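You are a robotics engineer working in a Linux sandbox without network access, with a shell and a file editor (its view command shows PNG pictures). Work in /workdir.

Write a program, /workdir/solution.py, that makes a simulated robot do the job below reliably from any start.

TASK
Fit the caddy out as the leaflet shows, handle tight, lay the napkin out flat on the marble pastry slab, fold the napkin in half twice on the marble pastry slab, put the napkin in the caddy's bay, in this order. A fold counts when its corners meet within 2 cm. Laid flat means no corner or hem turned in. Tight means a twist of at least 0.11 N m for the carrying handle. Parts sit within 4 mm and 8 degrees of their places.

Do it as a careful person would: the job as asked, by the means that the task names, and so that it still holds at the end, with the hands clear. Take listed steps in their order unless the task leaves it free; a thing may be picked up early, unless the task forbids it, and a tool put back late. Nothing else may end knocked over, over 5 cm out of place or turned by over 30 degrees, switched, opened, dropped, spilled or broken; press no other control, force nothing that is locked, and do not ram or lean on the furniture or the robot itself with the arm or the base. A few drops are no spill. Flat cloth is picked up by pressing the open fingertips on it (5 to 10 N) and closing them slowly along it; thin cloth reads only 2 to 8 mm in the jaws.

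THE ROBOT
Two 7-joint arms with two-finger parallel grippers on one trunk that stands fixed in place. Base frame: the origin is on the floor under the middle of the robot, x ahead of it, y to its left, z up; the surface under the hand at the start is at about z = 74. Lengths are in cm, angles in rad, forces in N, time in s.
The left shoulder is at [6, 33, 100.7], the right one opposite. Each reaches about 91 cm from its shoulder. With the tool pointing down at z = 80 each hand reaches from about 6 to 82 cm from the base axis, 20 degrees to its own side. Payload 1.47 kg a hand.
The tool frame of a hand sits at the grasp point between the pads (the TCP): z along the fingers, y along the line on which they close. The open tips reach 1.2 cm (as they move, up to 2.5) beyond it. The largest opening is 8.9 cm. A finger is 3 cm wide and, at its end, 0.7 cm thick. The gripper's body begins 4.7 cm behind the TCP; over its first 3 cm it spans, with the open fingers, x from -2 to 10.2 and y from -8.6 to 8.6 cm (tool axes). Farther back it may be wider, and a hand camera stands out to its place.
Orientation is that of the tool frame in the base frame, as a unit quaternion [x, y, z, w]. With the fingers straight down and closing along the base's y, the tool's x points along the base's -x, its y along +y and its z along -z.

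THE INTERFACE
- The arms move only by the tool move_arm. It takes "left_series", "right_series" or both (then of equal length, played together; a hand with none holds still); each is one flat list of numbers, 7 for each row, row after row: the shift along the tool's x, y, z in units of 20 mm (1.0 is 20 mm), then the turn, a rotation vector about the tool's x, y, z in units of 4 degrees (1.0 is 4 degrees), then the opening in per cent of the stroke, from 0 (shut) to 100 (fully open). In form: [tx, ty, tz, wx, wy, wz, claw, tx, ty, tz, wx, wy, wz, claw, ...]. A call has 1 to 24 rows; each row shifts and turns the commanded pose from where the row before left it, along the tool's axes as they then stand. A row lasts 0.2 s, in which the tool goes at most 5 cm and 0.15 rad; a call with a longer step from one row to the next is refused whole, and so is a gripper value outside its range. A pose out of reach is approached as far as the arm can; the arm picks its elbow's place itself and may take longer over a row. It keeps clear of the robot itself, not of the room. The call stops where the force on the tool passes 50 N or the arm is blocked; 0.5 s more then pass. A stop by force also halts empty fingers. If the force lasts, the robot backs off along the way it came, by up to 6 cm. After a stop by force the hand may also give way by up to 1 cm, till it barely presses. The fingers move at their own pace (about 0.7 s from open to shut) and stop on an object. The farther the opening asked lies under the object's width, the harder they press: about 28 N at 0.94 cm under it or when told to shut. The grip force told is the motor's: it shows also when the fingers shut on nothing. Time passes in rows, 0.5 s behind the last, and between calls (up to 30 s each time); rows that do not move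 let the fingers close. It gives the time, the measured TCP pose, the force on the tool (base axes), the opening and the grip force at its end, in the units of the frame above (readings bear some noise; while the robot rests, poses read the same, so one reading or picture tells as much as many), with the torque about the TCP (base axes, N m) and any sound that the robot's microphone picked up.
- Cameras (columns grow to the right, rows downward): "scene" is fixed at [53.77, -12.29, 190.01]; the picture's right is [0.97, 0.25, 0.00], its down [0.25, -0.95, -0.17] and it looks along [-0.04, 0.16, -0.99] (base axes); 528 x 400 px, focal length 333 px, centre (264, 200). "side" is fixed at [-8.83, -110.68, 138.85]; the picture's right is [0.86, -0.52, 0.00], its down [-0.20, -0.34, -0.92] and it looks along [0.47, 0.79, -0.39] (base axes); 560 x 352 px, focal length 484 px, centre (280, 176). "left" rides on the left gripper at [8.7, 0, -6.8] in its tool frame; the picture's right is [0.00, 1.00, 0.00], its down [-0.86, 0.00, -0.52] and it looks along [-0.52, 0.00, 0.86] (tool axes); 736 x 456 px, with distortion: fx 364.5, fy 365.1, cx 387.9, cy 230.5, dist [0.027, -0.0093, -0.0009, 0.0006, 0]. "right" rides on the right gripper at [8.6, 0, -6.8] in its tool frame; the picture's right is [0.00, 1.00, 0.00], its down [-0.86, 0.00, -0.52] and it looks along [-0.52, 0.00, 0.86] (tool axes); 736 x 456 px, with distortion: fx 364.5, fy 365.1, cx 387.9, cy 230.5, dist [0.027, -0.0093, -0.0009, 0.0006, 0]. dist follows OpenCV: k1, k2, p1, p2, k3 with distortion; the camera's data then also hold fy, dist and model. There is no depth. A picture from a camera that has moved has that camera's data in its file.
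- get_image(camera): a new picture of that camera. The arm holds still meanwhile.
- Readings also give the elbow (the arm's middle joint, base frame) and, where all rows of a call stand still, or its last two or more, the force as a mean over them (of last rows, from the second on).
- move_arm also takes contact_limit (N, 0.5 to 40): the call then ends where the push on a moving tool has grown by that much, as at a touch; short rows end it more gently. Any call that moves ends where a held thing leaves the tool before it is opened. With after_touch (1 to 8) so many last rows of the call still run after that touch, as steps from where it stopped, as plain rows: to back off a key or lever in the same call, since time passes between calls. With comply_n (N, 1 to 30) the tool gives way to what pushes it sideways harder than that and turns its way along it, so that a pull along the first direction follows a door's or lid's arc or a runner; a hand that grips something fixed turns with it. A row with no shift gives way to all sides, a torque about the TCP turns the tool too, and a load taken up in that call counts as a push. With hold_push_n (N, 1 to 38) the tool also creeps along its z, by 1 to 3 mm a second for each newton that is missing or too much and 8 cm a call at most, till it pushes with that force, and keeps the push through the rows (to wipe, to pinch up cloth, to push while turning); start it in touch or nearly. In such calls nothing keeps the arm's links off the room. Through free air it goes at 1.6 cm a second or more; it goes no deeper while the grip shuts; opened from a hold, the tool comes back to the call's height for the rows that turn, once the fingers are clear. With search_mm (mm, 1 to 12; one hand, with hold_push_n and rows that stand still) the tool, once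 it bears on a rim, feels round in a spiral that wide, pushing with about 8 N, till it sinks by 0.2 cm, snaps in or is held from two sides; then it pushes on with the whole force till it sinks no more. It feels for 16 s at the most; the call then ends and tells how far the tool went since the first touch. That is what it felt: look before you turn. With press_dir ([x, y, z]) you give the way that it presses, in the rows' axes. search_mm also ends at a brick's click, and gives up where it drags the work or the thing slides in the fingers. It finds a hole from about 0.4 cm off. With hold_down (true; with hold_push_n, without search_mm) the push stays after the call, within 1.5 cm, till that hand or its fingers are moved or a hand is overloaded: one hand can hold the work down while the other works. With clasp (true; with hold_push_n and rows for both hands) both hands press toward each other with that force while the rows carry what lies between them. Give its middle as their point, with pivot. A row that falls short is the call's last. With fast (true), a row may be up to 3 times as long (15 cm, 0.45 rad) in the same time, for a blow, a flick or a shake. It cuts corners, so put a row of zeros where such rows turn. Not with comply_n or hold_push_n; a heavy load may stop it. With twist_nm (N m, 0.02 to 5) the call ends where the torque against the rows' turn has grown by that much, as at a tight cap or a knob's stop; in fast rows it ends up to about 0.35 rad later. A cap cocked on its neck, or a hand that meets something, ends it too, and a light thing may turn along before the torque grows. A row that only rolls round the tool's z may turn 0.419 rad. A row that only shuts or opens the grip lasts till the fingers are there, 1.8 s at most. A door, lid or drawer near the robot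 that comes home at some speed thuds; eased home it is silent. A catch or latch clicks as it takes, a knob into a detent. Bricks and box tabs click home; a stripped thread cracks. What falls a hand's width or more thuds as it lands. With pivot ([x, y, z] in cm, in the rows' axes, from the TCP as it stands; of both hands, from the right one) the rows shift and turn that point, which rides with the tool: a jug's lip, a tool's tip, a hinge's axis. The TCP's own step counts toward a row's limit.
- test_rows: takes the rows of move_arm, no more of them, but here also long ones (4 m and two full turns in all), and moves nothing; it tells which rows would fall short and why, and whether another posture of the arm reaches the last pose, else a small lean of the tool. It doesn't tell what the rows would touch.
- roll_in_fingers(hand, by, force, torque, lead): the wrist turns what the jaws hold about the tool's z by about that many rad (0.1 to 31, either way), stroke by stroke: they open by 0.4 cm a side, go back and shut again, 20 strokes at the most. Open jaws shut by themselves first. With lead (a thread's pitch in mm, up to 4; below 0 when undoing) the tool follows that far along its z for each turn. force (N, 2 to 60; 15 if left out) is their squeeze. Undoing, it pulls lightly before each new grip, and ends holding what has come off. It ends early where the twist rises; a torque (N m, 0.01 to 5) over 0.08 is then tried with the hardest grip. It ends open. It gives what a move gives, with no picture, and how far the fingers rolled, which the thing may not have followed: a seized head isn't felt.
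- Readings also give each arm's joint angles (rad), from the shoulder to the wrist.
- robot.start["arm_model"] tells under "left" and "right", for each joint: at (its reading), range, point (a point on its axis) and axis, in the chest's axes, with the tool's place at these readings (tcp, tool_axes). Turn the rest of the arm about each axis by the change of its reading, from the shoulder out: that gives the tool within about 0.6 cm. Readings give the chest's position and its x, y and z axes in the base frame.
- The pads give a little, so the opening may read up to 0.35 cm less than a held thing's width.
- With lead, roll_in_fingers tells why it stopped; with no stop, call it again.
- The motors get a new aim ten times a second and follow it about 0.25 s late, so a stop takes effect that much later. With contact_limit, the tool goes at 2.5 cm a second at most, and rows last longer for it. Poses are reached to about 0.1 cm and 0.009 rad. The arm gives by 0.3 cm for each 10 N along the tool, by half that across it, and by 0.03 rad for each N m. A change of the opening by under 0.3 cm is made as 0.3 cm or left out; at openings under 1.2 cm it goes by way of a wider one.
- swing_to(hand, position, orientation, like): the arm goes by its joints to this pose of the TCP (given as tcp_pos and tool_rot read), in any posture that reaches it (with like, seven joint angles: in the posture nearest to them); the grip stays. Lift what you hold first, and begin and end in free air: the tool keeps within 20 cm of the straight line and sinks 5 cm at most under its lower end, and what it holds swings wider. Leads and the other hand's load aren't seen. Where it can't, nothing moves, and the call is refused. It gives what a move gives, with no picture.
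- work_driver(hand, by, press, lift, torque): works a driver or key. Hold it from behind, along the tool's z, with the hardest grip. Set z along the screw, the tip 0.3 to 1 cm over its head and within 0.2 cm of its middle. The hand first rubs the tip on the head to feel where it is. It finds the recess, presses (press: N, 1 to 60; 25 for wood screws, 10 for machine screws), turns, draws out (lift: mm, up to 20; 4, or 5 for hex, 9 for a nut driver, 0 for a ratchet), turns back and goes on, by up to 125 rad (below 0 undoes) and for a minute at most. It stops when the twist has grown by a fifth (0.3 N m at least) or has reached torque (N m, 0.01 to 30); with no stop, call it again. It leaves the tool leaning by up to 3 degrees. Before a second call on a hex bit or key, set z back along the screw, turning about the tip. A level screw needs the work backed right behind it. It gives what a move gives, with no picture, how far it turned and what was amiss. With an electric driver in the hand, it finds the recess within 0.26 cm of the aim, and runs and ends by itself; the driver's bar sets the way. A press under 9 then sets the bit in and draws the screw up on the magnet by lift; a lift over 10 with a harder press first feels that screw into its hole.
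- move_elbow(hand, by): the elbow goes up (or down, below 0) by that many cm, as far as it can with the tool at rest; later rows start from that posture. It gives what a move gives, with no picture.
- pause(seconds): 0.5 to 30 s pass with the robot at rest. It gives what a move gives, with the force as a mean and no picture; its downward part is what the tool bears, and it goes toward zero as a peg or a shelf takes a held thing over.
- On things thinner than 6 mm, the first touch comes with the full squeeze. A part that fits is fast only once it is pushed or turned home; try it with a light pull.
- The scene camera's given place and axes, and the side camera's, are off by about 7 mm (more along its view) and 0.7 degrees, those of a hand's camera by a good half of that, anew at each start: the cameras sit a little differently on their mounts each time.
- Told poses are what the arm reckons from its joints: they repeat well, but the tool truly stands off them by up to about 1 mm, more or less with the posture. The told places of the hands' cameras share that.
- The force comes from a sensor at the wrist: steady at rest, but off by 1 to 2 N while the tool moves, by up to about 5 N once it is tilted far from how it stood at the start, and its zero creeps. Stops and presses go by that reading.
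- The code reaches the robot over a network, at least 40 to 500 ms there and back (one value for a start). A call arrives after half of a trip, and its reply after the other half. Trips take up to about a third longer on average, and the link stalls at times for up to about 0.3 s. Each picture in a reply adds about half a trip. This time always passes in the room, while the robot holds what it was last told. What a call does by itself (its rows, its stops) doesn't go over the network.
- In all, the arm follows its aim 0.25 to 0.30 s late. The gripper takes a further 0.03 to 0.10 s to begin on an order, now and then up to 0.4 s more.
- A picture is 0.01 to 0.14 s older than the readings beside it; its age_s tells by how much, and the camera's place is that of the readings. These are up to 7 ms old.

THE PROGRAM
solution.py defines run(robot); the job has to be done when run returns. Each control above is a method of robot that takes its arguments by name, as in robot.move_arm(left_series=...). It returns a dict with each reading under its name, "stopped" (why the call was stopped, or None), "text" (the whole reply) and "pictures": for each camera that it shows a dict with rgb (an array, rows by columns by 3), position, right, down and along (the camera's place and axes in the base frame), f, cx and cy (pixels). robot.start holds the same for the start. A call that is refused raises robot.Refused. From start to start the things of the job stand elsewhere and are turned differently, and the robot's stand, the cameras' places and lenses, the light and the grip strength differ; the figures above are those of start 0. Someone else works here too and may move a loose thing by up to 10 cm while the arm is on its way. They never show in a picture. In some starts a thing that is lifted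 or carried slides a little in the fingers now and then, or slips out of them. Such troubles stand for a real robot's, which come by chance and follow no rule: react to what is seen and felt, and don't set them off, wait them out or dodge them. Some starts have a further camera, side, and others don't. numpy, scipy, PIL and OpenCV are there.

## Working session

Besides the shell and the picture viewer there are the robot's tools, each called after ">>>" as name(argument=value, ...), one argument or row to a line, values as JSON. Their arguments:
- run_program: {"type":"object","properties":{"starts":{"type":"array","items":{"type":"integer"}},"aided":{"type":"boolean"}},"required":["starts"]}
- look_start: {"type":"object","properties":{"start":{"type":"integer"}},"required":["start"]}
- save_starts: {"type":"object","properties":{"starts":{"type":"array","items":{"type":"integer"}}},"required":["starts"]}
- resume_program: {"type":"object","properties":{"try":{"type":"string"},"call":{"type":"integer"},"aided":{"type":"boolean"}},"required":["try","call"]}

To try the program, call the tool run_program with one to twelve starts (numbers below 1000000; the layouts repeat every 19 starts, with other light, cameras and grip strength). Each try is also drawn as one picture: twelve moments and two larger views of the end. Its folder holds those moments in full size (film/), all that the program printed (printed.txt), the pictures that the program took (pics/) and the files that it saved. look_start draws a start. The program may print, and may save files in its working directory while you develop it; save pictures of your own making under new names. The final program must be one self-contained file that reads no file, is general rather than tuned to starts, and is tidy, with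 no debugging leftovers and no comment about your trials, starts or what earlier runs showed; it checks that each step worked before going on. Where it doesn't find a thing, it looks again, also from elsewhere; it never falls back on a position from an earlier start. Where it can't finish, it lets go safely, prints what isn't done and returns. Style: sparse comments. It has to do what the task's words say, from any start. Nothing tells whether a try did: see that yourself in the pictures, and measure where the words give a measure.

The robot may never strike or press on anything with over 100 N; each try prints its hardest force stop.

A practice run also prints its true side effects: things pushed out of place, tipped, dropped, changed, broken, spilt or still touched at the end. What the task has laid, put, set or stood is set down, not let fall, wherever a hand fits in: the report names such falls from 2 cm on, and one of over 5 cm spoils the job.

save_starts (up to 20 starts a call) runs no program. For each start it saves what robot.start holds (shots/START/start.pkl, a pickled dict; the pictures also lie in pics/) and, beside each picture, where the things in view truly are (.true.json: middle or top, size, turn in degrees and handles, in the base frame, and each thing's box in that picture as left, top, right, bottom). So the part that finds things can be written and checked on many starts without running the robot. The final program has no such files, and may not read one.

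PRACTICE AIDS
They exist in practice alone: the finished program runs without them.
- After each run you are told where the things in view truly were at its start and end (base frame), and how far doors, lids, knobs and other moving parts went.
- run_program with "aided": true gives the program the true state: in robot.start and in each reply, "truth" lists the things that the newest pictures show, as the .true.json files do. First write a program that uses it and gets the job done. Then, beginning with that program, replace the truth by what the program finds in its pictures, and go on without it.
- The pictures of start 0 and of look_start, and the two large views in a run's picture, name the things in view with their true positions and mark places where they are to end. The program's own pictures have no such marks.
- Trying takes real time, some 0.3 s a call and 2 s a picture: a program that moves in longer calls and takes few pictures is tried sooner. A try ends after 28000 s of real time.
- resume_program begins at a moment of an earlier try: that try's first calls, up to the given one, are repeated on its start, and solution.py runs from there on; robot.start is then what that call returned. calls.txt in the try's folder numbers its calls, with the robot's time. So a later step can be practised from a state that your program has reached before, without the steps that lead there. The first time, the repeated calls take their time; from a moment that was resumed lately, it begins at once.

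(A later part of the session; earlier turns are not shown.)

```bash
cd /workdir && wc -l src/*.py && cat build.sh && cat src/core.py
```

```text
  232 src/cloth_do.py
  137 src/cloth_see.py
  402 src/core.py
   31 src/dbg.py
   32 src/exp1.py
   16 src/exp2.py
   13 src/exp3.py
   47 src/exp4.py
    9 src/exp5.py
  374 src/parts_do.py
  200 src/parts_see.py
  151 src/room.py
  165 src/survey.py
 1809 total
#!/bin/bash
cd /workdir; : > solution.py
for f in "$@"; do cat src/$f.py >> solution.py; printf '\n\n' >> solution.py; done
python3 - <<'P'
s=open('/workdir/solution.py').read().rstrip()+'\n'
open('/workdir/solution.py','w').write(s); compile(s,'solution.py','exec')
P
"""Fits out the table caddy, then lays out, folds and stows the napkin."""
import copy
import itertools
import math
from functools import cached_property

import cv2
import numpy as np
from scipy import ndimage
from scipy.optimize import least_squares
from scipy.spatial.transform import Rotation

HANDS = ("left", "right")
UP = np.array([0.0, 0.0, 1.0])
STROKE = 8.9
TIP = 2.45
CAMERA = np.array([8.7, 0, -6.8])


class Failed(Exception):
    """A step that cannot be done."""


class Halted(Exception):
    """A move that ended before its goal."""


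# ---------------------------------------------------------------- geometry

def unit(v):
    v = np.asarray(v, float)
    return v / (np.linalg.norm(v, axis=-1, keepdims=True) + 1e-12)


def norm(v):
    return float(np.linalg.norm(v))


def wrap(angle):
    return (angle + np.pi) % (2 * np.pi) - np.pi


def ray(angle):
    return np.array([math.cos(angle), math.sin(angle)])


def bearing(v):
    return math.atan2(v[1], v[0])


def across(v):
    return np.array([-v[1], v[0]])


def at(xy, z):
    xy = np.asarray(xy, float)[..., :2]
    return np.concatenate([xy, np.broadcast_to(z, xy.shape[:-1])[..., None]], -1)


def ramp(value, zero, one):
    return np.clip((value - zero) / (one - zero), 0, 1)


def turn(rotvec):
    return Rotation.from_rotvec(rotvec).as_matrix()


def rotvec(matrix):
    return Rotation.from_matrix(matrix).as_rotvec()


def swing(start, end):
    """The rotation vector of the shortest turn from one direction to another."""
    normal = np.cross(start, end)
    return unit(normal) * math.atan2(norm(normal), np.dot(start, end))


def tool(heading, lean=0.0, toward=None):
    """Tool axes with the camera's side at `heading` and the fingers leaning toward `toward`."""
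    c, s = ray(heading)
    toward = heading if toward is None else toward
    tilt = np.stack([lean * np.sin(toward), -lean * np.cos(toward), 0 * lean], -1)
    return turn(tilt) @ np.array([[c, s, 0], [s, -c, 0], [0, 0, -1.0]])


def split(axes):
    """Tool axes as (swing away from straight down, heading)."""
    tilt = swing(-UP, axes[:, 2])
    return tilt, bearing(turn(-tilt) @ axes[:, 0])


def aimed(eye, target, heading):
    """The pose at which the hand's camera stands at `eye` and has `target` in the clear part of its picture."""
    axes = tool(heading)
    axes = turn(swing(axes @ (-0.36, 0, 0.93), target - eye)) @ axes
    return eye - axes @ CAMERA, axes


def tip_length(width):
    return float(np.interp(width, [0, 1.7, 3.5, 5.3, 7.1, 8.9], [2.45, 2.52, 2.44, 2.25, 1.83, 1.22]))


def lattice(*axes):
    return np.stack(np.meshgrid(*axes, indexing="ij"), -1).reshape(-1, len(axes)).astype(float)


class Rect:
    def __init__(self, centre, angle, size=(0, 0)):
        self.centre, self.angle, self.size = np.asarray(centre, float)[:2], angle, np.asarray(size, float)
        self.axes = np.array([ray(angle), across(ray(angle))])

    def local(self, xy):
        return (np.asarray(xy, float)[..., :2] - self.centre) @ self.axes.T

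    def world(self, local):
        return self.centre + np.asarray(local, float)[..., :2] @ self.axes

    def margin(self, xy):
        """How far inside the rectangle; below zero outside."""
        return (self.size / 2 - abs(self.local(xy))).min(-1)

    def corners(self):
        return self.world(np.array([(-1, -1), (1, -1), (1, 1), (-1, 1)]) * self.size / 2)


# ---------------------------------------------------------------- pictures

def pixel_values(image, pixels):
    flat = pixels.astype(np.float32).reshape(-1, 2)
    values = cv2.remap(image, np.resize(flat, (len(flat) // 512 + 1, 512, 2)), None, cv2.INTER_LINEAR)
    return values.reshape((-1,) + image.shape[2:])[:len(flat)].reshape(pixels.shape[:-1] + image.shape[2:])


class View:
    """A picture with the place of its camera."""

    def __init__(self, picture, hand=None, pose=None, width=None, mount=None, white=None):
        self.rgb = np.asarray(picture["rgb"])
        self.hand, self.pose, self.width, self.white = hand, pose, width, white
        axes = np.array([picture["right"], picture["down"], picture["along"]], float).T
        self.told = (np.array(picture["position"], float), Rotation.from_matrix(axes).as_matrix())
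        self.focal = np.array([picture["f"], picture.get("fy", picture["f"])], float)
        self.centre = np.array([picture["cx"], picture["cy"]], float) - 0.5
        self.dist = np.array(picture.get("dist", np.zeros(5)), float)
        self.correct(np.zeros(6) if mount is None else mount)
        self.clear = np.ones(self.rgb.shape[:2], np.float32)
        if pose is not None:
            half, tip = width / 2, tip_length(width) + 0.3
            for side in (-1, 1):
                corners = [(x, side * y, z) for x in (-1.8, 1.8)
                           for y, z in ((half - 0.2, tip), (half + 1.2, tip), (half - 0.2, -4.7),
                                        (half + 2.4, tip - 4.2), (half + 4.4, -4.7))]
                self.hide(pose[0] + np.array(corners) @ pose[1].T)

    def correct(self, mount):
        origin, axes = self.told
        self.origin, self.axes = origin + axes @ mount[:3], axes @ turn(mount[3:])
        return self

    def hide(self, points):
        cv2.fillConvexPoly(self.clear, cv2.convexHull(self.project(points).round().astype(np.int32)), 0)

    def without(self, hulls):
        """The same picture with these bodies masked."""
        view = copy.copy(self)
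        view.clear = self.clear.copy()
        for points in hulls:
            if ((points - self.origin) @ self.axes[:, 2]).min() > 1:
                view.hide(points)
        return view

    def _distort(self, x, y):
        k1, k2, p1, p2, k3 = self.dist
        x, y = np.clip(x, -9, 9), np.clip(y, -9, 9)
        r2 = np.minimum(x * x + y * y, 2.5)
        gain = 1 + r2 * (k1 + r2 * (k2 + r2 * k3))
        return (x * gain + 2 * p1 * x * y + p2 * (r2 + 2 * x * x),
                y * gain + p1 * (r2 + 2 * y * y) + 2 * p2 * x * y)

    def project(self, points):
        local = (np.asarray(points, float) - self.origin) @ self.axes
        depth = np.maximum(local[..., 2], 1e-3)
        x, y = self._distort(local[..., 0] / depth, local[..., 1] / depth)
        return np.stack([x, y], -1) * self.focal + self.centre

    def sample(self, image, points):
        return pixel_values(image, self.project(points))

    def sees(self, points):
        return self.sample(self.clear, points) > 0.99

    @cached_property
    def soft(self):
        return cv2.GaussianBlur(self.rgb.astype(np.float32), (0, 0), 0.8) + 4

    @cached_property
    def paints(self):
        """How much each pixel looks like each of the things' surfaces, from 0 to 1."""
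        red, light, blue = np.moveaxis(np.log(self.soft / np.float32(self.white)), -1, 0)
        red, blue = red - light, blue - light
        walnut = ramp(red + 0.6 * blue, 0.09, 0.16) * ramp(light, -0.45, -0.7)
        dark = ramp(light, -0.6, -1.0)
        return {"silver": ramp(blue, -0.2, -0.08) * ramp(red, 0.14, 0.07) * ramp(light, -1.3, -0.9),
                "cream": ramp(light, -0.95, -0.65) * ramp(blue, -0.48, -0.33),
                "black": dark * (1 - walnut * ramp(blue, -0.35, -0.25)),
                "green": ramp(red + 0.38 * blue, -0.04, -0.12) * ramp(red, 0.17, 0.1),
                "yellow": ramp(blue, -0.42, -0.62) * ramp(red, 0.07, 0.13) * ramp(red + 0.4 * blue, 0.05, 0.0),
                "walnut": walnut, "dark": dark}


class Grid:
    """A level map: rows run along x, columns along y."""

    def __init__(self, centre, half, step, z):
        self.step, self.z = step, z
        self.corner = np.asarray(centre[:2], float) - half
        self.shape = tuple(int(round(n)) + 1 for n in 2 * np.broadcast_to(half, 2) / step)
        self.xy = self.place(np.moveaxis(np.indices(self.shape), 0, -1))
        self.points = at(self.xy, z)

    def place(self, cells):
        return self.corner + np.asarray(cells, float) * self.step

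    def cell(self, xy):
        return (np.asarray(xy, float)[..., :2] - self.corner) / self.step

    def read(self, image, xy):
        return pixel_values(image.astype(np.float32), self.cell(xy)[..., ::-1])


def fit_edges(views, curves, spread, reaches=(6, 3.5, 2.5)):
    """Shifts a model onto the edges in the pictures; gives the shift and the share of edges found in place.

    curves(view, shift) gives the edge points in sight as a function of the shift, and their directions.
    Each picture may also be off by about a pixel as a whole.
    """
    count, spread = len(spread), np.array(spread, float)
    x = np.zeros(count + 2 * len(views))
    for reach in reaches:
        steps, slopes, gaps, weights, total = np.arange(-reach, reach + 0.1, 0.5), [], [], [], 0
        for index, view in enumerate(views):
            points, ways = curves(view, x[:count] * spread)
            pixels = view.project(points(x[:count] * spread))
            normals = unit(view.project(points(x[:count] * spread) + 0.01 * ways) - pixels)[:, ::-1] * (-1, 1)
            slope, own = np.zeros((len(pixels), len(x))), slice(count + 2 * index, count + 2 * index + 2)
            for i, nudge in enumerate(0.01 * np.eye(count)):
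                slope[:, i] = 100 * ((view.project(points((x[:count] + nudge) * spread)) - pixels) * normals).sum(1)
            slope[:, own] = 0.6 * normals
            probes = (pixels + 0.6 * x[own])[:, None] + steps[:, None] * normals[:, None]
            ahead, behind = (pixel_values(view.soft, probes + side * normals[:, None]) for side in (1, -1))
            change = (ahead - behind) / (ahead + behind + 1).mean(1, keepdims=True)
            change = 2 * np.linalg.norm(2 * change - change[..., 1:2] * (1.6, 1.3, 1.6), axis=-1)
            peak = np.argmax(change * np.exp(-0.7 * (steps / reach) ** 2), 1)
            strength = change[np.arange(len(peak)), peak]
            near = np.maximum(change - 0.7 * strength[:, None], 0) * (abs(steps - steps[peak, None]) < 2.1) + 1e-9
            seen = pixel_values(view.clear, probes).min(1) > 0.99
            slopes.append(slope)
            gaps.append(near @ steps / near.sum(1) + slope @ x)
            weights.append(seen * ramp(strength, 0.05, 0.14))
            total += seen.sum()
        slopes, gaps, weights = map(np.concatenate, (slopes, gaps, weights))
        for _ in range(8):
            misfit = slopes @ x - gaps
            trust = 0.5 * weights / (1 + (misfit / (0.25 * reach)) ** 2)
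            x = np.linalg.solve(slopes.T * trust @ slopes + np.eye(len(x)), slopes.T * trust @ gaps)
    return x[:count] * spread, float(weights @ ramp(abs(misfit), 1.6, 0.8) / max(total, 20))


# ---------------------------------------------------------------- robot

class Rig:
    """The two arms and their cameras, addressed by poses in the base frame."""

    def __init__(self, robot):
        self.robot, self.state = robot, robot.start
        self.grip = dict.fromkeys(HANDS, 100.0)
        self.mount, self.white = {}, {}
        chest = np.array(robot.start["chest position"], float)
        model = robot.start["arm_model"]
        self.shoulder = {hand: chest + model[hand]["point"][0] for hand in HANDS}
        self.sense = {hand: -np.sign(np.dot(model[hand]["axis"][6], model[hand]["tool_axes"][2]))
                      for hand in HANDS}
        self.table = 74.0

    def pose(self, hand):
        return (np.array(self.state[hand + "_tcp_pos"], float),
                Rotation.from_quat(self.state[hand + "_tool_rot"]).as_matrix())

    def width(self, hand):
        return float(self.state[hand + "_gripper_width"])

    def force(self, hand):
        return np.array(self.state.get(hand + "_mean force", self.state[hand + "_ft_force"]), float)

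    def outward(self, hand, point):
        return bearing(np.asarray(point)[:2] - self.shoulder[hand][:2])

    def wrist(self, hand):
        """How far the camera's side is turned from pointing away from the shoulder."""
        position, axes = self.pose(hand)
        joint = self.sense[hand] * self.state[hand + "_joint angles"][6]
        return joint + wrap(split(axes)[1] - self.outward(hand, position) - joint)

    def slack(self, hand, position, axes):
        """How much farther the arm could stretch, or fold, at this pose."""
        arm = position - 24.7 * axes[..., 2] - self.shoulder[hand]
        along = (arm * axes[..., 2]).sum(-1)
        stretch = np.hypot(along, np.sqrt((arm * arm).sum(-1) - along ** 2) - 7.6)
        return np.minimum(64.4 - stretch, np.linalg.norm(arm[..., :2], axis=-1) - 22.0)

    def call(self, name, **arguments):
        try:
            self.state = getattr(self.robot, name)(**arguments)
        except self.robot.Refused as refusal:
            raise Halted(str(refusal)) from refusal
        if "out of reach" in self.state["text"]:
            raise Halted("a pose is out of reach")
        return self.state["stopped"]

    def look(self, camera):
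        hand = ()
        if camera in HANDS:
            self.call("pause", seconds=0.5)
            hand = camera, self.pose(camera), self.width(camera), self.mount.get(camera)
        return View(self.picture(camera), *hand, white=self.white.get(camera))

    def picture(self, camera):
        return self.robot.get_image(camera=camera)["pictures"][camera]

    def leg(self, hand, start, end, wrist, step):
        """The poses between two poses, turning the way that the wrist can."""
        (p0, r0), (p1, r1) = start, end
        (swing0, heading0), (swing1, heading1) = split(r0), split(r1)
        spin = wrap(heading1 - heading0)
        after = wrist + spin - wrap(self.outward(hand, p1) - self.outward(hand, p0))
        if abs(after) > max(np.pi, abs(wrist)) and abs(spin) > 0.15:
            spin, after = spin - math.copysign(2 * np.pi, after), after - math.copysign(2 * np.pi, after)
        tilt = norm(swing1 - swing0)
        turning = math.hypot(spin, tilt) + 0.3 * min(abs(spin), tilt)
        count = max(norm(p1 - p0) / step, turning / 0.145, 1)

        def pose_at(t):
            return p0 + t * (p1 - p0), turn(swing0 + t * (swing1 - swing0)) @ tool(heading0 + t * spin)

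        return math.ceil(count - 1e-6), pose_at, after

    def trace(self, stations, step=4.5):
        """Each hand's (position, axes, grip) row by row, through stations that give hands such a triple.

        None keeps a value; a station may also give its own "step" and a least number of "rows".
        """
        hands = [hand for hand in HANDS if any(hand in station for station in stations)]
        trace = {hand: [(*self.pose(hand), self.grip[hand])] for hand in hands}
        wrist = {hand: self.wrist(hand) for hand in hands}
        for station in stations:
            legs = {}
            for hand in hands:
                given = tuple(station.get(hand, ())) + (None,) * 3
                position, axes, grip = (old if new is None else new for old, new in zip(trace[hand][-1], given))
                rows, pose_at, wrist[hand] = self.leg(hand, trace[hand][-1][:2], (position, axes), wrist[hand],
                                                      station.get("step", step))
                legs[hand] = rows, pose_at, float(np.clip(grip, 0, 100))
            count = max(max(rows for rows, _, _ in legs.values()), station.get("rows", 1))
            for hand, (_, pose_at, grip) in legs.items():
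                trace[hand] += [(*pose_at((i + 1) / count), grip) for i in range(count)]
        return trace

    def play(self, rows, **options):
        """Runs rows for one hand or both; tells whether they ended at a touch that was asked for."""
        total = len(next(iter(rows.values())))
        size = math.ceil(total / math.ceil(total / 24))
        for first in range(0, total, size):
            parts = {hand: part[first:first + size] for hand, part in rows.items()}
            self.grip.update({hand: part[-1][6] for hand, part in parts.items()})
            stopped = self.call("move_arm", **options, **{hand + "_series": [float(v) for row in part for v in row]
                                                          for hand, part in parts.items()})
            if stopped and any(words in stopped for words in ("passed its limit", "blocked", "left the tool")):
                raise Halted(stopped)
            if stopped:
                return True
        return False

    def move(self, stations, step=4.5, **options):
        return self.play({hand: [[*(r0.T @ (p1 - p0) / 2), *(np.degrees(rotvec(r0.T @ r1)) / 4), grip]
                                 for (p0, r0, _), (p1, r1, grip) in zip(trace, trace[1:])]
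                          for hand, trace in self.trace(stations, step).items()}, **options)

    def go(self, hand, *stops, step=4.5, **options):
        return self.move([{hand: stop} for stop in stops], step, **options)

    def above(self, hand, height, grip=None):
        """The hand's pose, raised if it is lower than this over the table."""
        position = self.pose(hand)[0]
        return at(position, max(position[2], self.table + height)), None, grip

    def over(self, hand, spot, height, offset=(0, 0)):
        """The pose for a picture of a spot on the table."""
        return aimed(at(np.add(spot[:2], offset), self.table + height), at(spot, self.table), self.outward(hand, spot))

    def parked(self, hand):
        side = np.sign(self.shoulder[hand][1])
        return at(self.shoulder[hand][:2] + [34, 10 * side], self.table + 34), tool(0.3 * side, 0.25)
```

```bash
cd /workdir && cat src/room.py
```

```text
# ---------------------------------------------------------------- room for the hands

# The hand behind its fingers as spheres (x, y, z, radius) in the tool's axes.
BODY = np.array([(0, 0, -6.7, 2.0), (0, 3.3, -6.7, 2.0), (0, -3.3, -6.7, 2.0), (0, 6.5, -6.8, 2.2),
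                 (0, -6.5, -6.8, 2.2), (4.2, 0, -7.0, 2.3), (8.0, 1.6, -7.1, 2.5), (8.0, -1.6, -7.1, 2.5),
                 (6, 0, -12, 3.0), (0, 0, -12, 4.4), (0, 0, -18, 5.2), (0, 0, -25, 5.5)])
FOREARM = np.array([7.6, 15.0, 23.0, 31.0])
ARM_RADII = np.concatenate([BODY[:, 3], np.full(len(FOREARM), 6.0)])
WRIST_RANGE = 2.85
AMPLE = 3.0


def finger_shape(width):
    y, tip = width / 2, tip_length(width)
    one = np.array([(x, y + 0.38, tip - 0.4, 0.42) for x in (-1.1, 0, 1.1)]
                   + [(x, y + 0.6, tip - 1.7, 0.62) for x in (-0.9, 0.9)]
                   + [(x, y + 1.1, tip - 3.4, 1.1) for x in (-0.5, 0.5)] + [(0, y + 2.0, -3.4, 1.9)])
    return np.concatenate([one, one * (1, -1, 1, 1)])


SOLID_HAND = np.concatenate([finger_shape(width) for width in (STROKE, 6, 3, 0)])


class Room:
    """Boxes with rounded sides that the hands keep clear of, and ways between them."""

    def __init__(self, rig):
        self.rig, self.boxes = rig, {}

    def add(self, name, rect, top, radius=0.0):
        self.boxes[name] = rect, top, radius

    def distance(self, points, skip=()):
        nearest = np.full(points.shape[:-1], 99.0)
        for name, (rect, top, radius) in self.boxes.items():
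            if name not in skip:
                beside = np.linalg.norm(np.maximum(abs(rect.local(points)) - rect.size / 2, 0), axis=-1)
                nearest = np.minimum(nearest, np.hypot(np.maximum(beside - radius, 0), np.maximum(points[..., 2] - top, 0)))
        return nearest

    def arm(self, hand, positions, axes):
        body = positions[:, None] + BODY[:, :3] @ axes.transpose(0, 2, 1)
        back = unit(self.rig.shoulder[hand] + 12 * UP - body[:, -1])
        return np.concatenate([body, body[:, -1:] + FOREARM[:, None] * back[:, None]], 1)

    def margins(self, hand, positions, axes, front, skip=(), floor=None):
        """The least room left in each pose by the arm and by the spheres at its front."""
        arm, ahead = self.arm(hand, positions, axes), positions[:, None] + front[:, :3] @ axes.transpose(0, 2, 1)
        room = [self.rig.slack(hand, positions, axes),
                (self.distance(np.concatenate([arm, ahead], 1), skip) - np.append(ARM_RADII, front[:, 3])).min(1),
                (arm[..., 2] - ARM_RADII).min(1) - max(self.rig.table, floor or 0)]
        if floor:
            room.append((ahead[..., 2] - front[:, 3]).min(1) - floor + 0.4)
        return np.min(room, axis=0)

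    def travel(self, hand, goal, front, floor, skip=(), grip=None, wanted=2.0):
        """Takes a hand to a pose by the lowest way that leaves the wanted room."""
        rig = self.rig
        start, ways = rig.pose(hand), []
        lowest = min((p + front[:, :3] @ axes.T)[:, 2].min() - p[2] for p, axes in (start, goal)) - front[:, 3].min()
        pose_at = rig.leg(hand, start, goal, rig.wrist(hand), 1)[1]
        aside = at(across(unit((goal[0] - start[0])[:2])), 0)
        options = lattice((0, 1.5, 3, 5, 8, 12, 17, 26), (0, -6, 6, -12, 12), (0.5, 1, 0))
        for lift, detour, turned in sorted(options, key=lambda option: abs(option) @ (1, 0.15, 0)):
            first, last = (at(p, max(p[2], floor + 0.7 - lowest + lift)) for p in (start[0], goal[0]))
            way = [(first, start[1]), ((first + last) / 2 + detour * aside, pose_at(turned)[1], grip), (last, goal[1]), goal]
            trace = rig.trace([{hand: stop} for stop in way[:3]], 1.5)[hand]
            positions, axes = (np.array(column) for column in list(zip(*trace))[:2])
            level = np.linalg.norm(positions[:, None, :2] - [first[:2], last[:2]], axis=-1).min(1) > 1.0
            level |= np.array([min(norm(r - start[1]), norm(r - goal[1])) > 0.2 for r in axes])
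            margin = self.margins(hand, positions, axes, front, skip)[level].min(initial=AMPLE)
            ways.append((margin - 0.002 * len(ways), way))
            if margin > wanted:
                break
        rig.go(hand, *max(ways, key=lambda way: way[0])[1])

    def reach(self, hand, goal, grip=None):
        self.travel(hand, goal, SOLID_HAND, self.rig.table + 9, grip=grip)

    def view(self, hand, spot, height, offset):
        self.reach(hand, self.rig.over(hand, spot, height, offset), 100)
        return self.rig.look(hand)

    def postures(self, grips, leans, front):
        """For hands given as (fingertips, heading, wrist) the best of their (lean, toward): score and axes."""
        options = []
        for hand, (tips, heading, wrist) in grips.items():
            choices = np.array(leans(hand, tips, heading))
            axes = tool(heading, choices[:, 0], choices[:, 1])
            positions = tips - TIP * axes[..., 2]
            margin = np.minimum(self.margins(hand, positions, axes, front), min(AMPLE, 10 * (WRIST_RANGE - abs(wrist))))
            options.append((margin, choices[:, 0] ** 2, axes, self.arm(hand, positions, axes)))
        score, cost = options[0][:2]
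        if len(options) == 2:
            (margin0, cost0, _, arm0), (margin1, cost1, _, arm1) = options
            apart = np.linalg.norm(arm0[:, None, :, None] - arm1[None, :, None], axis=-1)
            apart = (apart - ARM_RADII[:, None] - ARM_RADII).min((2, 3))
            score, cost = np.minimum(np.minimum.outer(margin0, margin1), apart - 1.0), np.add.outer(cost0, cost1)
        best = np.unravel_index(np.argmax(score - 2 * cost + 4 * np.minimum(score, 1)), score.shape)
        return float(score[best] - 0.5 * cost[best]), {hand: option[2][i] for hand, option, i in zip(grips, options, best)}


def calibrate(rig, hand, spot):
    """Finds how a camera sits on its mount, with bare marble behind the fingers."""
    for heading in rig.outward(hand, spot) + np.array([0.0, 0.5]):
        views = []
        for height in (21, 14):
            rig.go(hand, (at(spot + 0.25 * height * ray(heading), rig.table + height), tool(heading, 0.4), 100))
            views.append(rig.look(hand))
        rig.mount[hand] = fit_mount(views)
        if rig.mount[hand] is not None:
            return


def survey(rig, room):
    """Finds the slab, the leaflet and the table's height, and calibrates the cameras on the way."""
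    for shift in ((0, 0), (10, 0), (0, 12), (0, -12)):
        spots = {hand: rig.shoulder[hand][:2] * (1, 0.75) + (43, 0) + shift for hand in HANDS}
        rig.move([{hand: rig.above(hand, 34, 100) for hand in HANDS},
                  {hand: rig.over(hand, spots[hand], 52, (-10, 0)) for hand in HANDS}])
        views = [rig.look(camera) for camera in ("left", "right", "scene")]
        slab, bare = find_slab(views, rig.table)
        if slab:
            break
    else:
        raise Failed("the marble slab was not found")
    rig.move([{hand: rig.over(hand, spots[hand] * (1, 0.6) + (27, 10), 44, (-36, spots[hand][1] / 2)) for hand in HANDS}])
    views += [rig.look(hand) for hand in HANDS]
    rig.move([{hand: rig.parked(hand) for hand in HANDS}])
    for hand in HANDS:
        calibrate(rig, hand, bare)
        if hand == "right":
            rig.go(hand, (at(bare, rig.table + 5), tool(rig.outward(hand, bare))))
            if rig.go(hand, (at(bare, rig.table - 1), None), step=0.4, contact_limit=2):
                rig.call("pause", seconds=0.5)
                rig.table = rig.pose(hand)[0][2] - tip_length(rig.width(hand)) + 0.03 * rig.force(hand)[2]
        rig.go(hand, rig.above(hand, 16), rig.parked(hand))
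    for view in views:
        view.correct(np.zeros(6) if rig.mount.get(view.hand) is None else rig.mount[view.hand])
    slab = refine_slab([view for view in views if view.hand], slab, rig.table)
    for view in views:
        white = marble_white(view, slab, rig.table)
        view.white = rig.white.setdefault(view.hand or "scene", np.array([215.0, 205, 190]) if white is None else white)
    leaflet = find_leaflet(views, slab, rig.table)
    log(rig, 'survey', slab.centre, slab.angle, rig.table, 'leaf', leaflet and (leaflet.centre, np.degrees(leaflet.angle)), find_leaflet.info, rig.mount, rig.white)
    if leaflet is None:
        raise Failed("the leaflet was not found")
    for level in range(1, 5):
        room.add(f"leaflet {level}", Rect(leaflet.centre, leaflet.angle, (LEAFLET[0] * (1.25 - level / 4), LEAFLET[1])),
                 rig.table + LEAFLET_HEIGHT * level / 4, 0.3)
    return slab, views
```

```bash
cd /workdir && cat src/survey.py
```

```text
# ---------------------------------------------------------------- the table

SLAB = (47.0, 45.0)
LEAFLET, LEAFLET_HEIGHT = (19.3, 42.0), 26.5


def greenness(rgb):
    logs = np.log(cv2.GaussianBlur(rgb.astype(np.float32), (0, 0), 0.8) + 6)
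    return logs[..., 1] - np.maximum(logs[..., 0], logs[..., 2])


def fit_rectangle(grid, inside, size, rim):
    """The rectangle of a given size that best holds the positive cells and is rimmed by negative ones."""
    window = Grid((0, 0), np.ceil(norm(size) / 2 + rim), grid.step, 0)

    def best_at(angle):
        depth = Rect((0, 0), angle, size).margin(window.xy)
        inner, outer = depth > 0, (depth <= 0) & (depth > -rim)
        edge = inner & (depth < rim)
        kernel = inner / inner.sum() / 2 + edge / edge.sum() / 4 - outer / outer.sum() / 4
        score = cv2.filter2D(inside, -1, kernel.astype(np.float32), borderType=cv2.BORDER_CONSTANT)
        cell = np.unravel_index(np.argmax(score), score.shape)
        return float(score[cell]), angle, cell

    rough = max(best_at(angle) for angle in np.radians(np.arange(-90, 90, 4)))[1]
    score, angle, cell = max(best_at(rough + change) for change in np.radians(np.arange(-3, 4)))
    return Rect(grid.place(cell), angle, size), score


def fit_outline(views, rect, z, edges, spread, reaches=(6, 3.5, 2.5)):
    """A level thing's place and height, fitted to edges(eye): points and directions in its own frame."""
    def moved(shift):
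        return Rect(rect.centre + shift[:2], rect.angle + shift[2], rect.size)

    def curves(view, shift):
        points, ways = edges(at(moved(shift).local(view.origin), view.origin[2] - z))
        return (lambda shift: at(moved(shift).world(points), z + shift[3] + points[:, 2]),
                at(ways[:, :2] @ moved(shift).axes, ways[:, 2]))

    shift, share = fit_edges(views, curves, (spread[0], *spread), reaches)
    return moved(shift), z + shift[3], share


def lines(*ends, pitch=1.0):
    """Points along straight lines, and their directions."""
    parts = [np.linspace(a, b, int(norm(np.subtract(b, a)) / pitch) + 3)[1:-1] for a, b in ends]
    return np.concatenate(parts), np.concatenate([np.gradient(part, axis=0) / pitch for part in parts])


def find_slab(views, z):
    """The slab, and the place on it that is farthest from anything else."""
    grid = Grid((55, 0), (50, 80), 0.5, z)
    votes, weight = np.zeros(grid.shape, np.float32), np.zeros(grid.shape, np.float32)
    cloth = np.zeros(grid.shape, bool)
    for view in views:
        rgb = view.sample(cv2.GaussianBlur(view.rgb, (0, 0), 0.4 + 0.8 * bool(view.hand)), grid.points) + 4.0
        seen, warmth = view.sees(grid.points), np.log(rgb[..., 0] / rgb[..., 2])
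        bright = seen & (rgb[..., 1] > 0.55 * np.percentile(rgb[..., 1][seen], 90))
        pale = warmth < np.percentile(warmth[bright], 10) + 0.3
        known = seen & (greenness(rgb) < 0.1)
        votes += known * np.where(pale & bright, 1, np.where(pale, -0.2, -1))
        weight += known
        cloth |= seen & ~known
    slab, score = fit_rectangle(grid, votes / np.maximum(weight, 1), SLAB, 1.5)
    bare = np.minimum(ndimage.distance_transform_edt(~ndimage.binary_opening(cloth)) * grid.step,
                      slab.margin(grid.xy)) - 0.1 * (grid.xy[..., 0] - slab.centre[0])
    return slab if score > 0.5 else None, grid.place(np.unravel_index(np.argmax(bare), grid.shape))


def refine_slab(views, slab, z):
    corners = at(Rect((0, 0), 0, SLAB).corners(), 0)
    edges = lines(*zip(corners, np.roll(corners, 1, 0)))
    return fit_outline(views, slab, z, lambda eye: edges, (1.5, 0.03, 0.05), (14, 7, 3.5))[0]


def marble_white(view, slab, z):
    points = at(slab.world(lattice(*[np.arange(-20, 21)] * 2)), z)
    rgb = view.sample(view.soft, points)[view.sees(points)]
    rgb = rgb[rgb[:, 1] < 1.05 * rgb[:, 0]]
    return np.median(rgb[rgb[:, 1] >= np.percentile(rgb[:, 1], 60)], 0) if len(rgb) > 50 else None


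def find_leaflet(views, slab, z):
    """The tent card: a white face that leans away from the robot."""
    depth, half = LEAFLET[0] / 2, LEAFLET[1] / 2

    def on_face(spots):
        return np.array([(depth * (up - 1), side, LEAFLET_HEIGHT * up) for side, up in spots])

    inside = on_face(lattice(np.linspace(1 - half, half - 1, 7), (0.04, 0.25, 0.5, 0.75, 0.96)))
    outside = np.concatenate([on_face(lattice((-half - 1.5, half + 1.5), np.linspace(0.04, 0.9, 6))),
                              lattice([-depth - 1.5], np.linspace(1 - half, half - 1, 10), [0])])
    pictures = []
    for view in views:
        known = view.clear.copy()
        cv2.fillConvexPoly(known, view.project(at(Rect(slab.centre, slab.angle, slab.size + 2).corners(), z))
                           .round().astype(np.int32), 0)
        pictures.append(np.dstack([view.paints["silver"] * known, known]))

    def best_of(angles, centres):
        found = []
        for angle in angles:
            marks = 0
            for sign, spots in ((1, inside), (-1, outside)):
                points = at(centres[:, None] + Rect((0, 0), angle).world(spots), z + spots[:, 2])
                white, known = sum(view.sample(picture, points).sum(1) for view, picture in zip(views, pictures)).T
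                marks = marks + sign * (white + 5 * (sign < 0)) / (known + 8)
            found.append((marks.max(), angle, *centres[marks.argmax()]))
        return max(found)

    _, angle, *centre = best_of(np.arange(-0.6, 0.61, 0.15), lattice(np.arange(50, 105, 2), np.arange(-60, 70, 2)))
    score, angle, *centre = best_of(angle + np.arange(-0.12, 0.13, 0.03), centre + lattice(*[np.arange(-3, 3.1, 0.5)] * 2))
    a, b, c, d = on_face([(-half, 1), (-half, 0), (half, 0), (half, 1)])
    edges = lines((a, b), (b, c), (c, d))
    leaflet = fit_outline(views, Rect(centre, angle, LEAFLET), z, lambda eye: edges, (1.0, 0.03, 0.05), (8, 5, 3))[0]
    find_leaflet.info = score
    return leaflet if score > 0.25 else None


# Edges of an open finger's outline in the tool's axes: start, end and number of probes.
FINGER_EDGES = [((0.9, 4.471, 1.191), (-1.0, 4.471, 1.185), 24), ((-1.543, 4.471, 0.6), (-1.559, 4.471, -1.8), 24),
                ((1.503, 5.02, 1.091), (1.503, 4.72, 1.091), 8), ((1.503, 5.184, -0.1), (1.503, 5.184, 0.9), 16)]
MOUNT_SPREAD = np.array([0.25, 0.25, 0.7, 0.0045, 0.0045, 0.0045])


def fit_mount(views):
    """A hand camera's offset on its mount, from where its pictures show the open fingers."""
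    view, grey = views[-1], np.mean([view.rgb for view in views], (0, 3)).astype(np.float32)
    points = np.concatenate([np.linspace(a, b, count) for a, b, count in FINGER_EDGES])
    ways = np.concatenate([[np.subtract(b, a)] * count for a, b, count in FINGER_EDGES])
    points, ways = np.concatenate([points, points * (1, -1, 1)]), np.concatenate([ways, ways * (-1, 1, -1)])

    def outline(mount):
        view.correct(mount)
        first, second = (view.project(view.pose[0] + p @ view.pose[1].T) for p in (points, points + 0.01 * ways))
        return first, unit(second - first)[:, ::-1] * (-1, 1)

    soft = cv2.GaussianBlur(np.log(grey + 8), (0, 0), 2.5)
    shifts = lattice(*[np.arange(-60, 61, 3)] * 2)[:, None]
    found = []
    for depth in np.arange(-1.9, 2.0, 0.2):
        pixels, out = outline(np.array([0, 0, depth, 0, 0, 0]))
        step = pixel_values(soft, pixels + shifts + 4 * out) - pixel_values(soft, pixels + shifts - 4 * out)
        score = np.tanh(step).mean(1)
        found.append((score.max(), depth, pixels + shifts[score.argmax()], out))
    _, depth, pixels, out = max(found, key=lambda item: item[0])
    x = np.array([0.1, 0.1, depth / MOUNT_SPREAD[2], 0, 0, 0, 0])
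    for reach in (8, 4, 3):
        steps = np.arange(-reach, reach + 0.1, 0.25)
        profile = pixel_values(grey, pixels[:, None] + steps[:, None] * out[:, None])
        slope = ndimage.gaussian_filter1d(profile, 3, axis=1, order=1, mode="nearest")
        weight = np.maximum(slope - 0.5 * slope.max(1, keepdims=True), 0) + 1e-9
        edges = pixels + (weight @ steps / weight.sum(1))[:, None] * out
        usable = (pixels[:, 1] < grey.shape[0] - reach - 3) & (slope.max(1) > 0.7)

        def misfit(x):
            gaps = ((outline(x[:6] * MOUNT_SPREAD)[0] - edges) * out).sum(1) + 0.2 * x[6]
            return np.concatenate([gaps[usable], 0.3 * x])

        fit = least_squares(misfit, x, loss="soft_l1", f_scale=0.3)
        x = fit.x
        pixels, out = outline(x[:6] * MOUNT_SPREAD)
    return x[:6] * MOUNT_SPREAD if usable.mean() > 0.7 and np.median(abs(fit.fun)) < 0.4 else None
```

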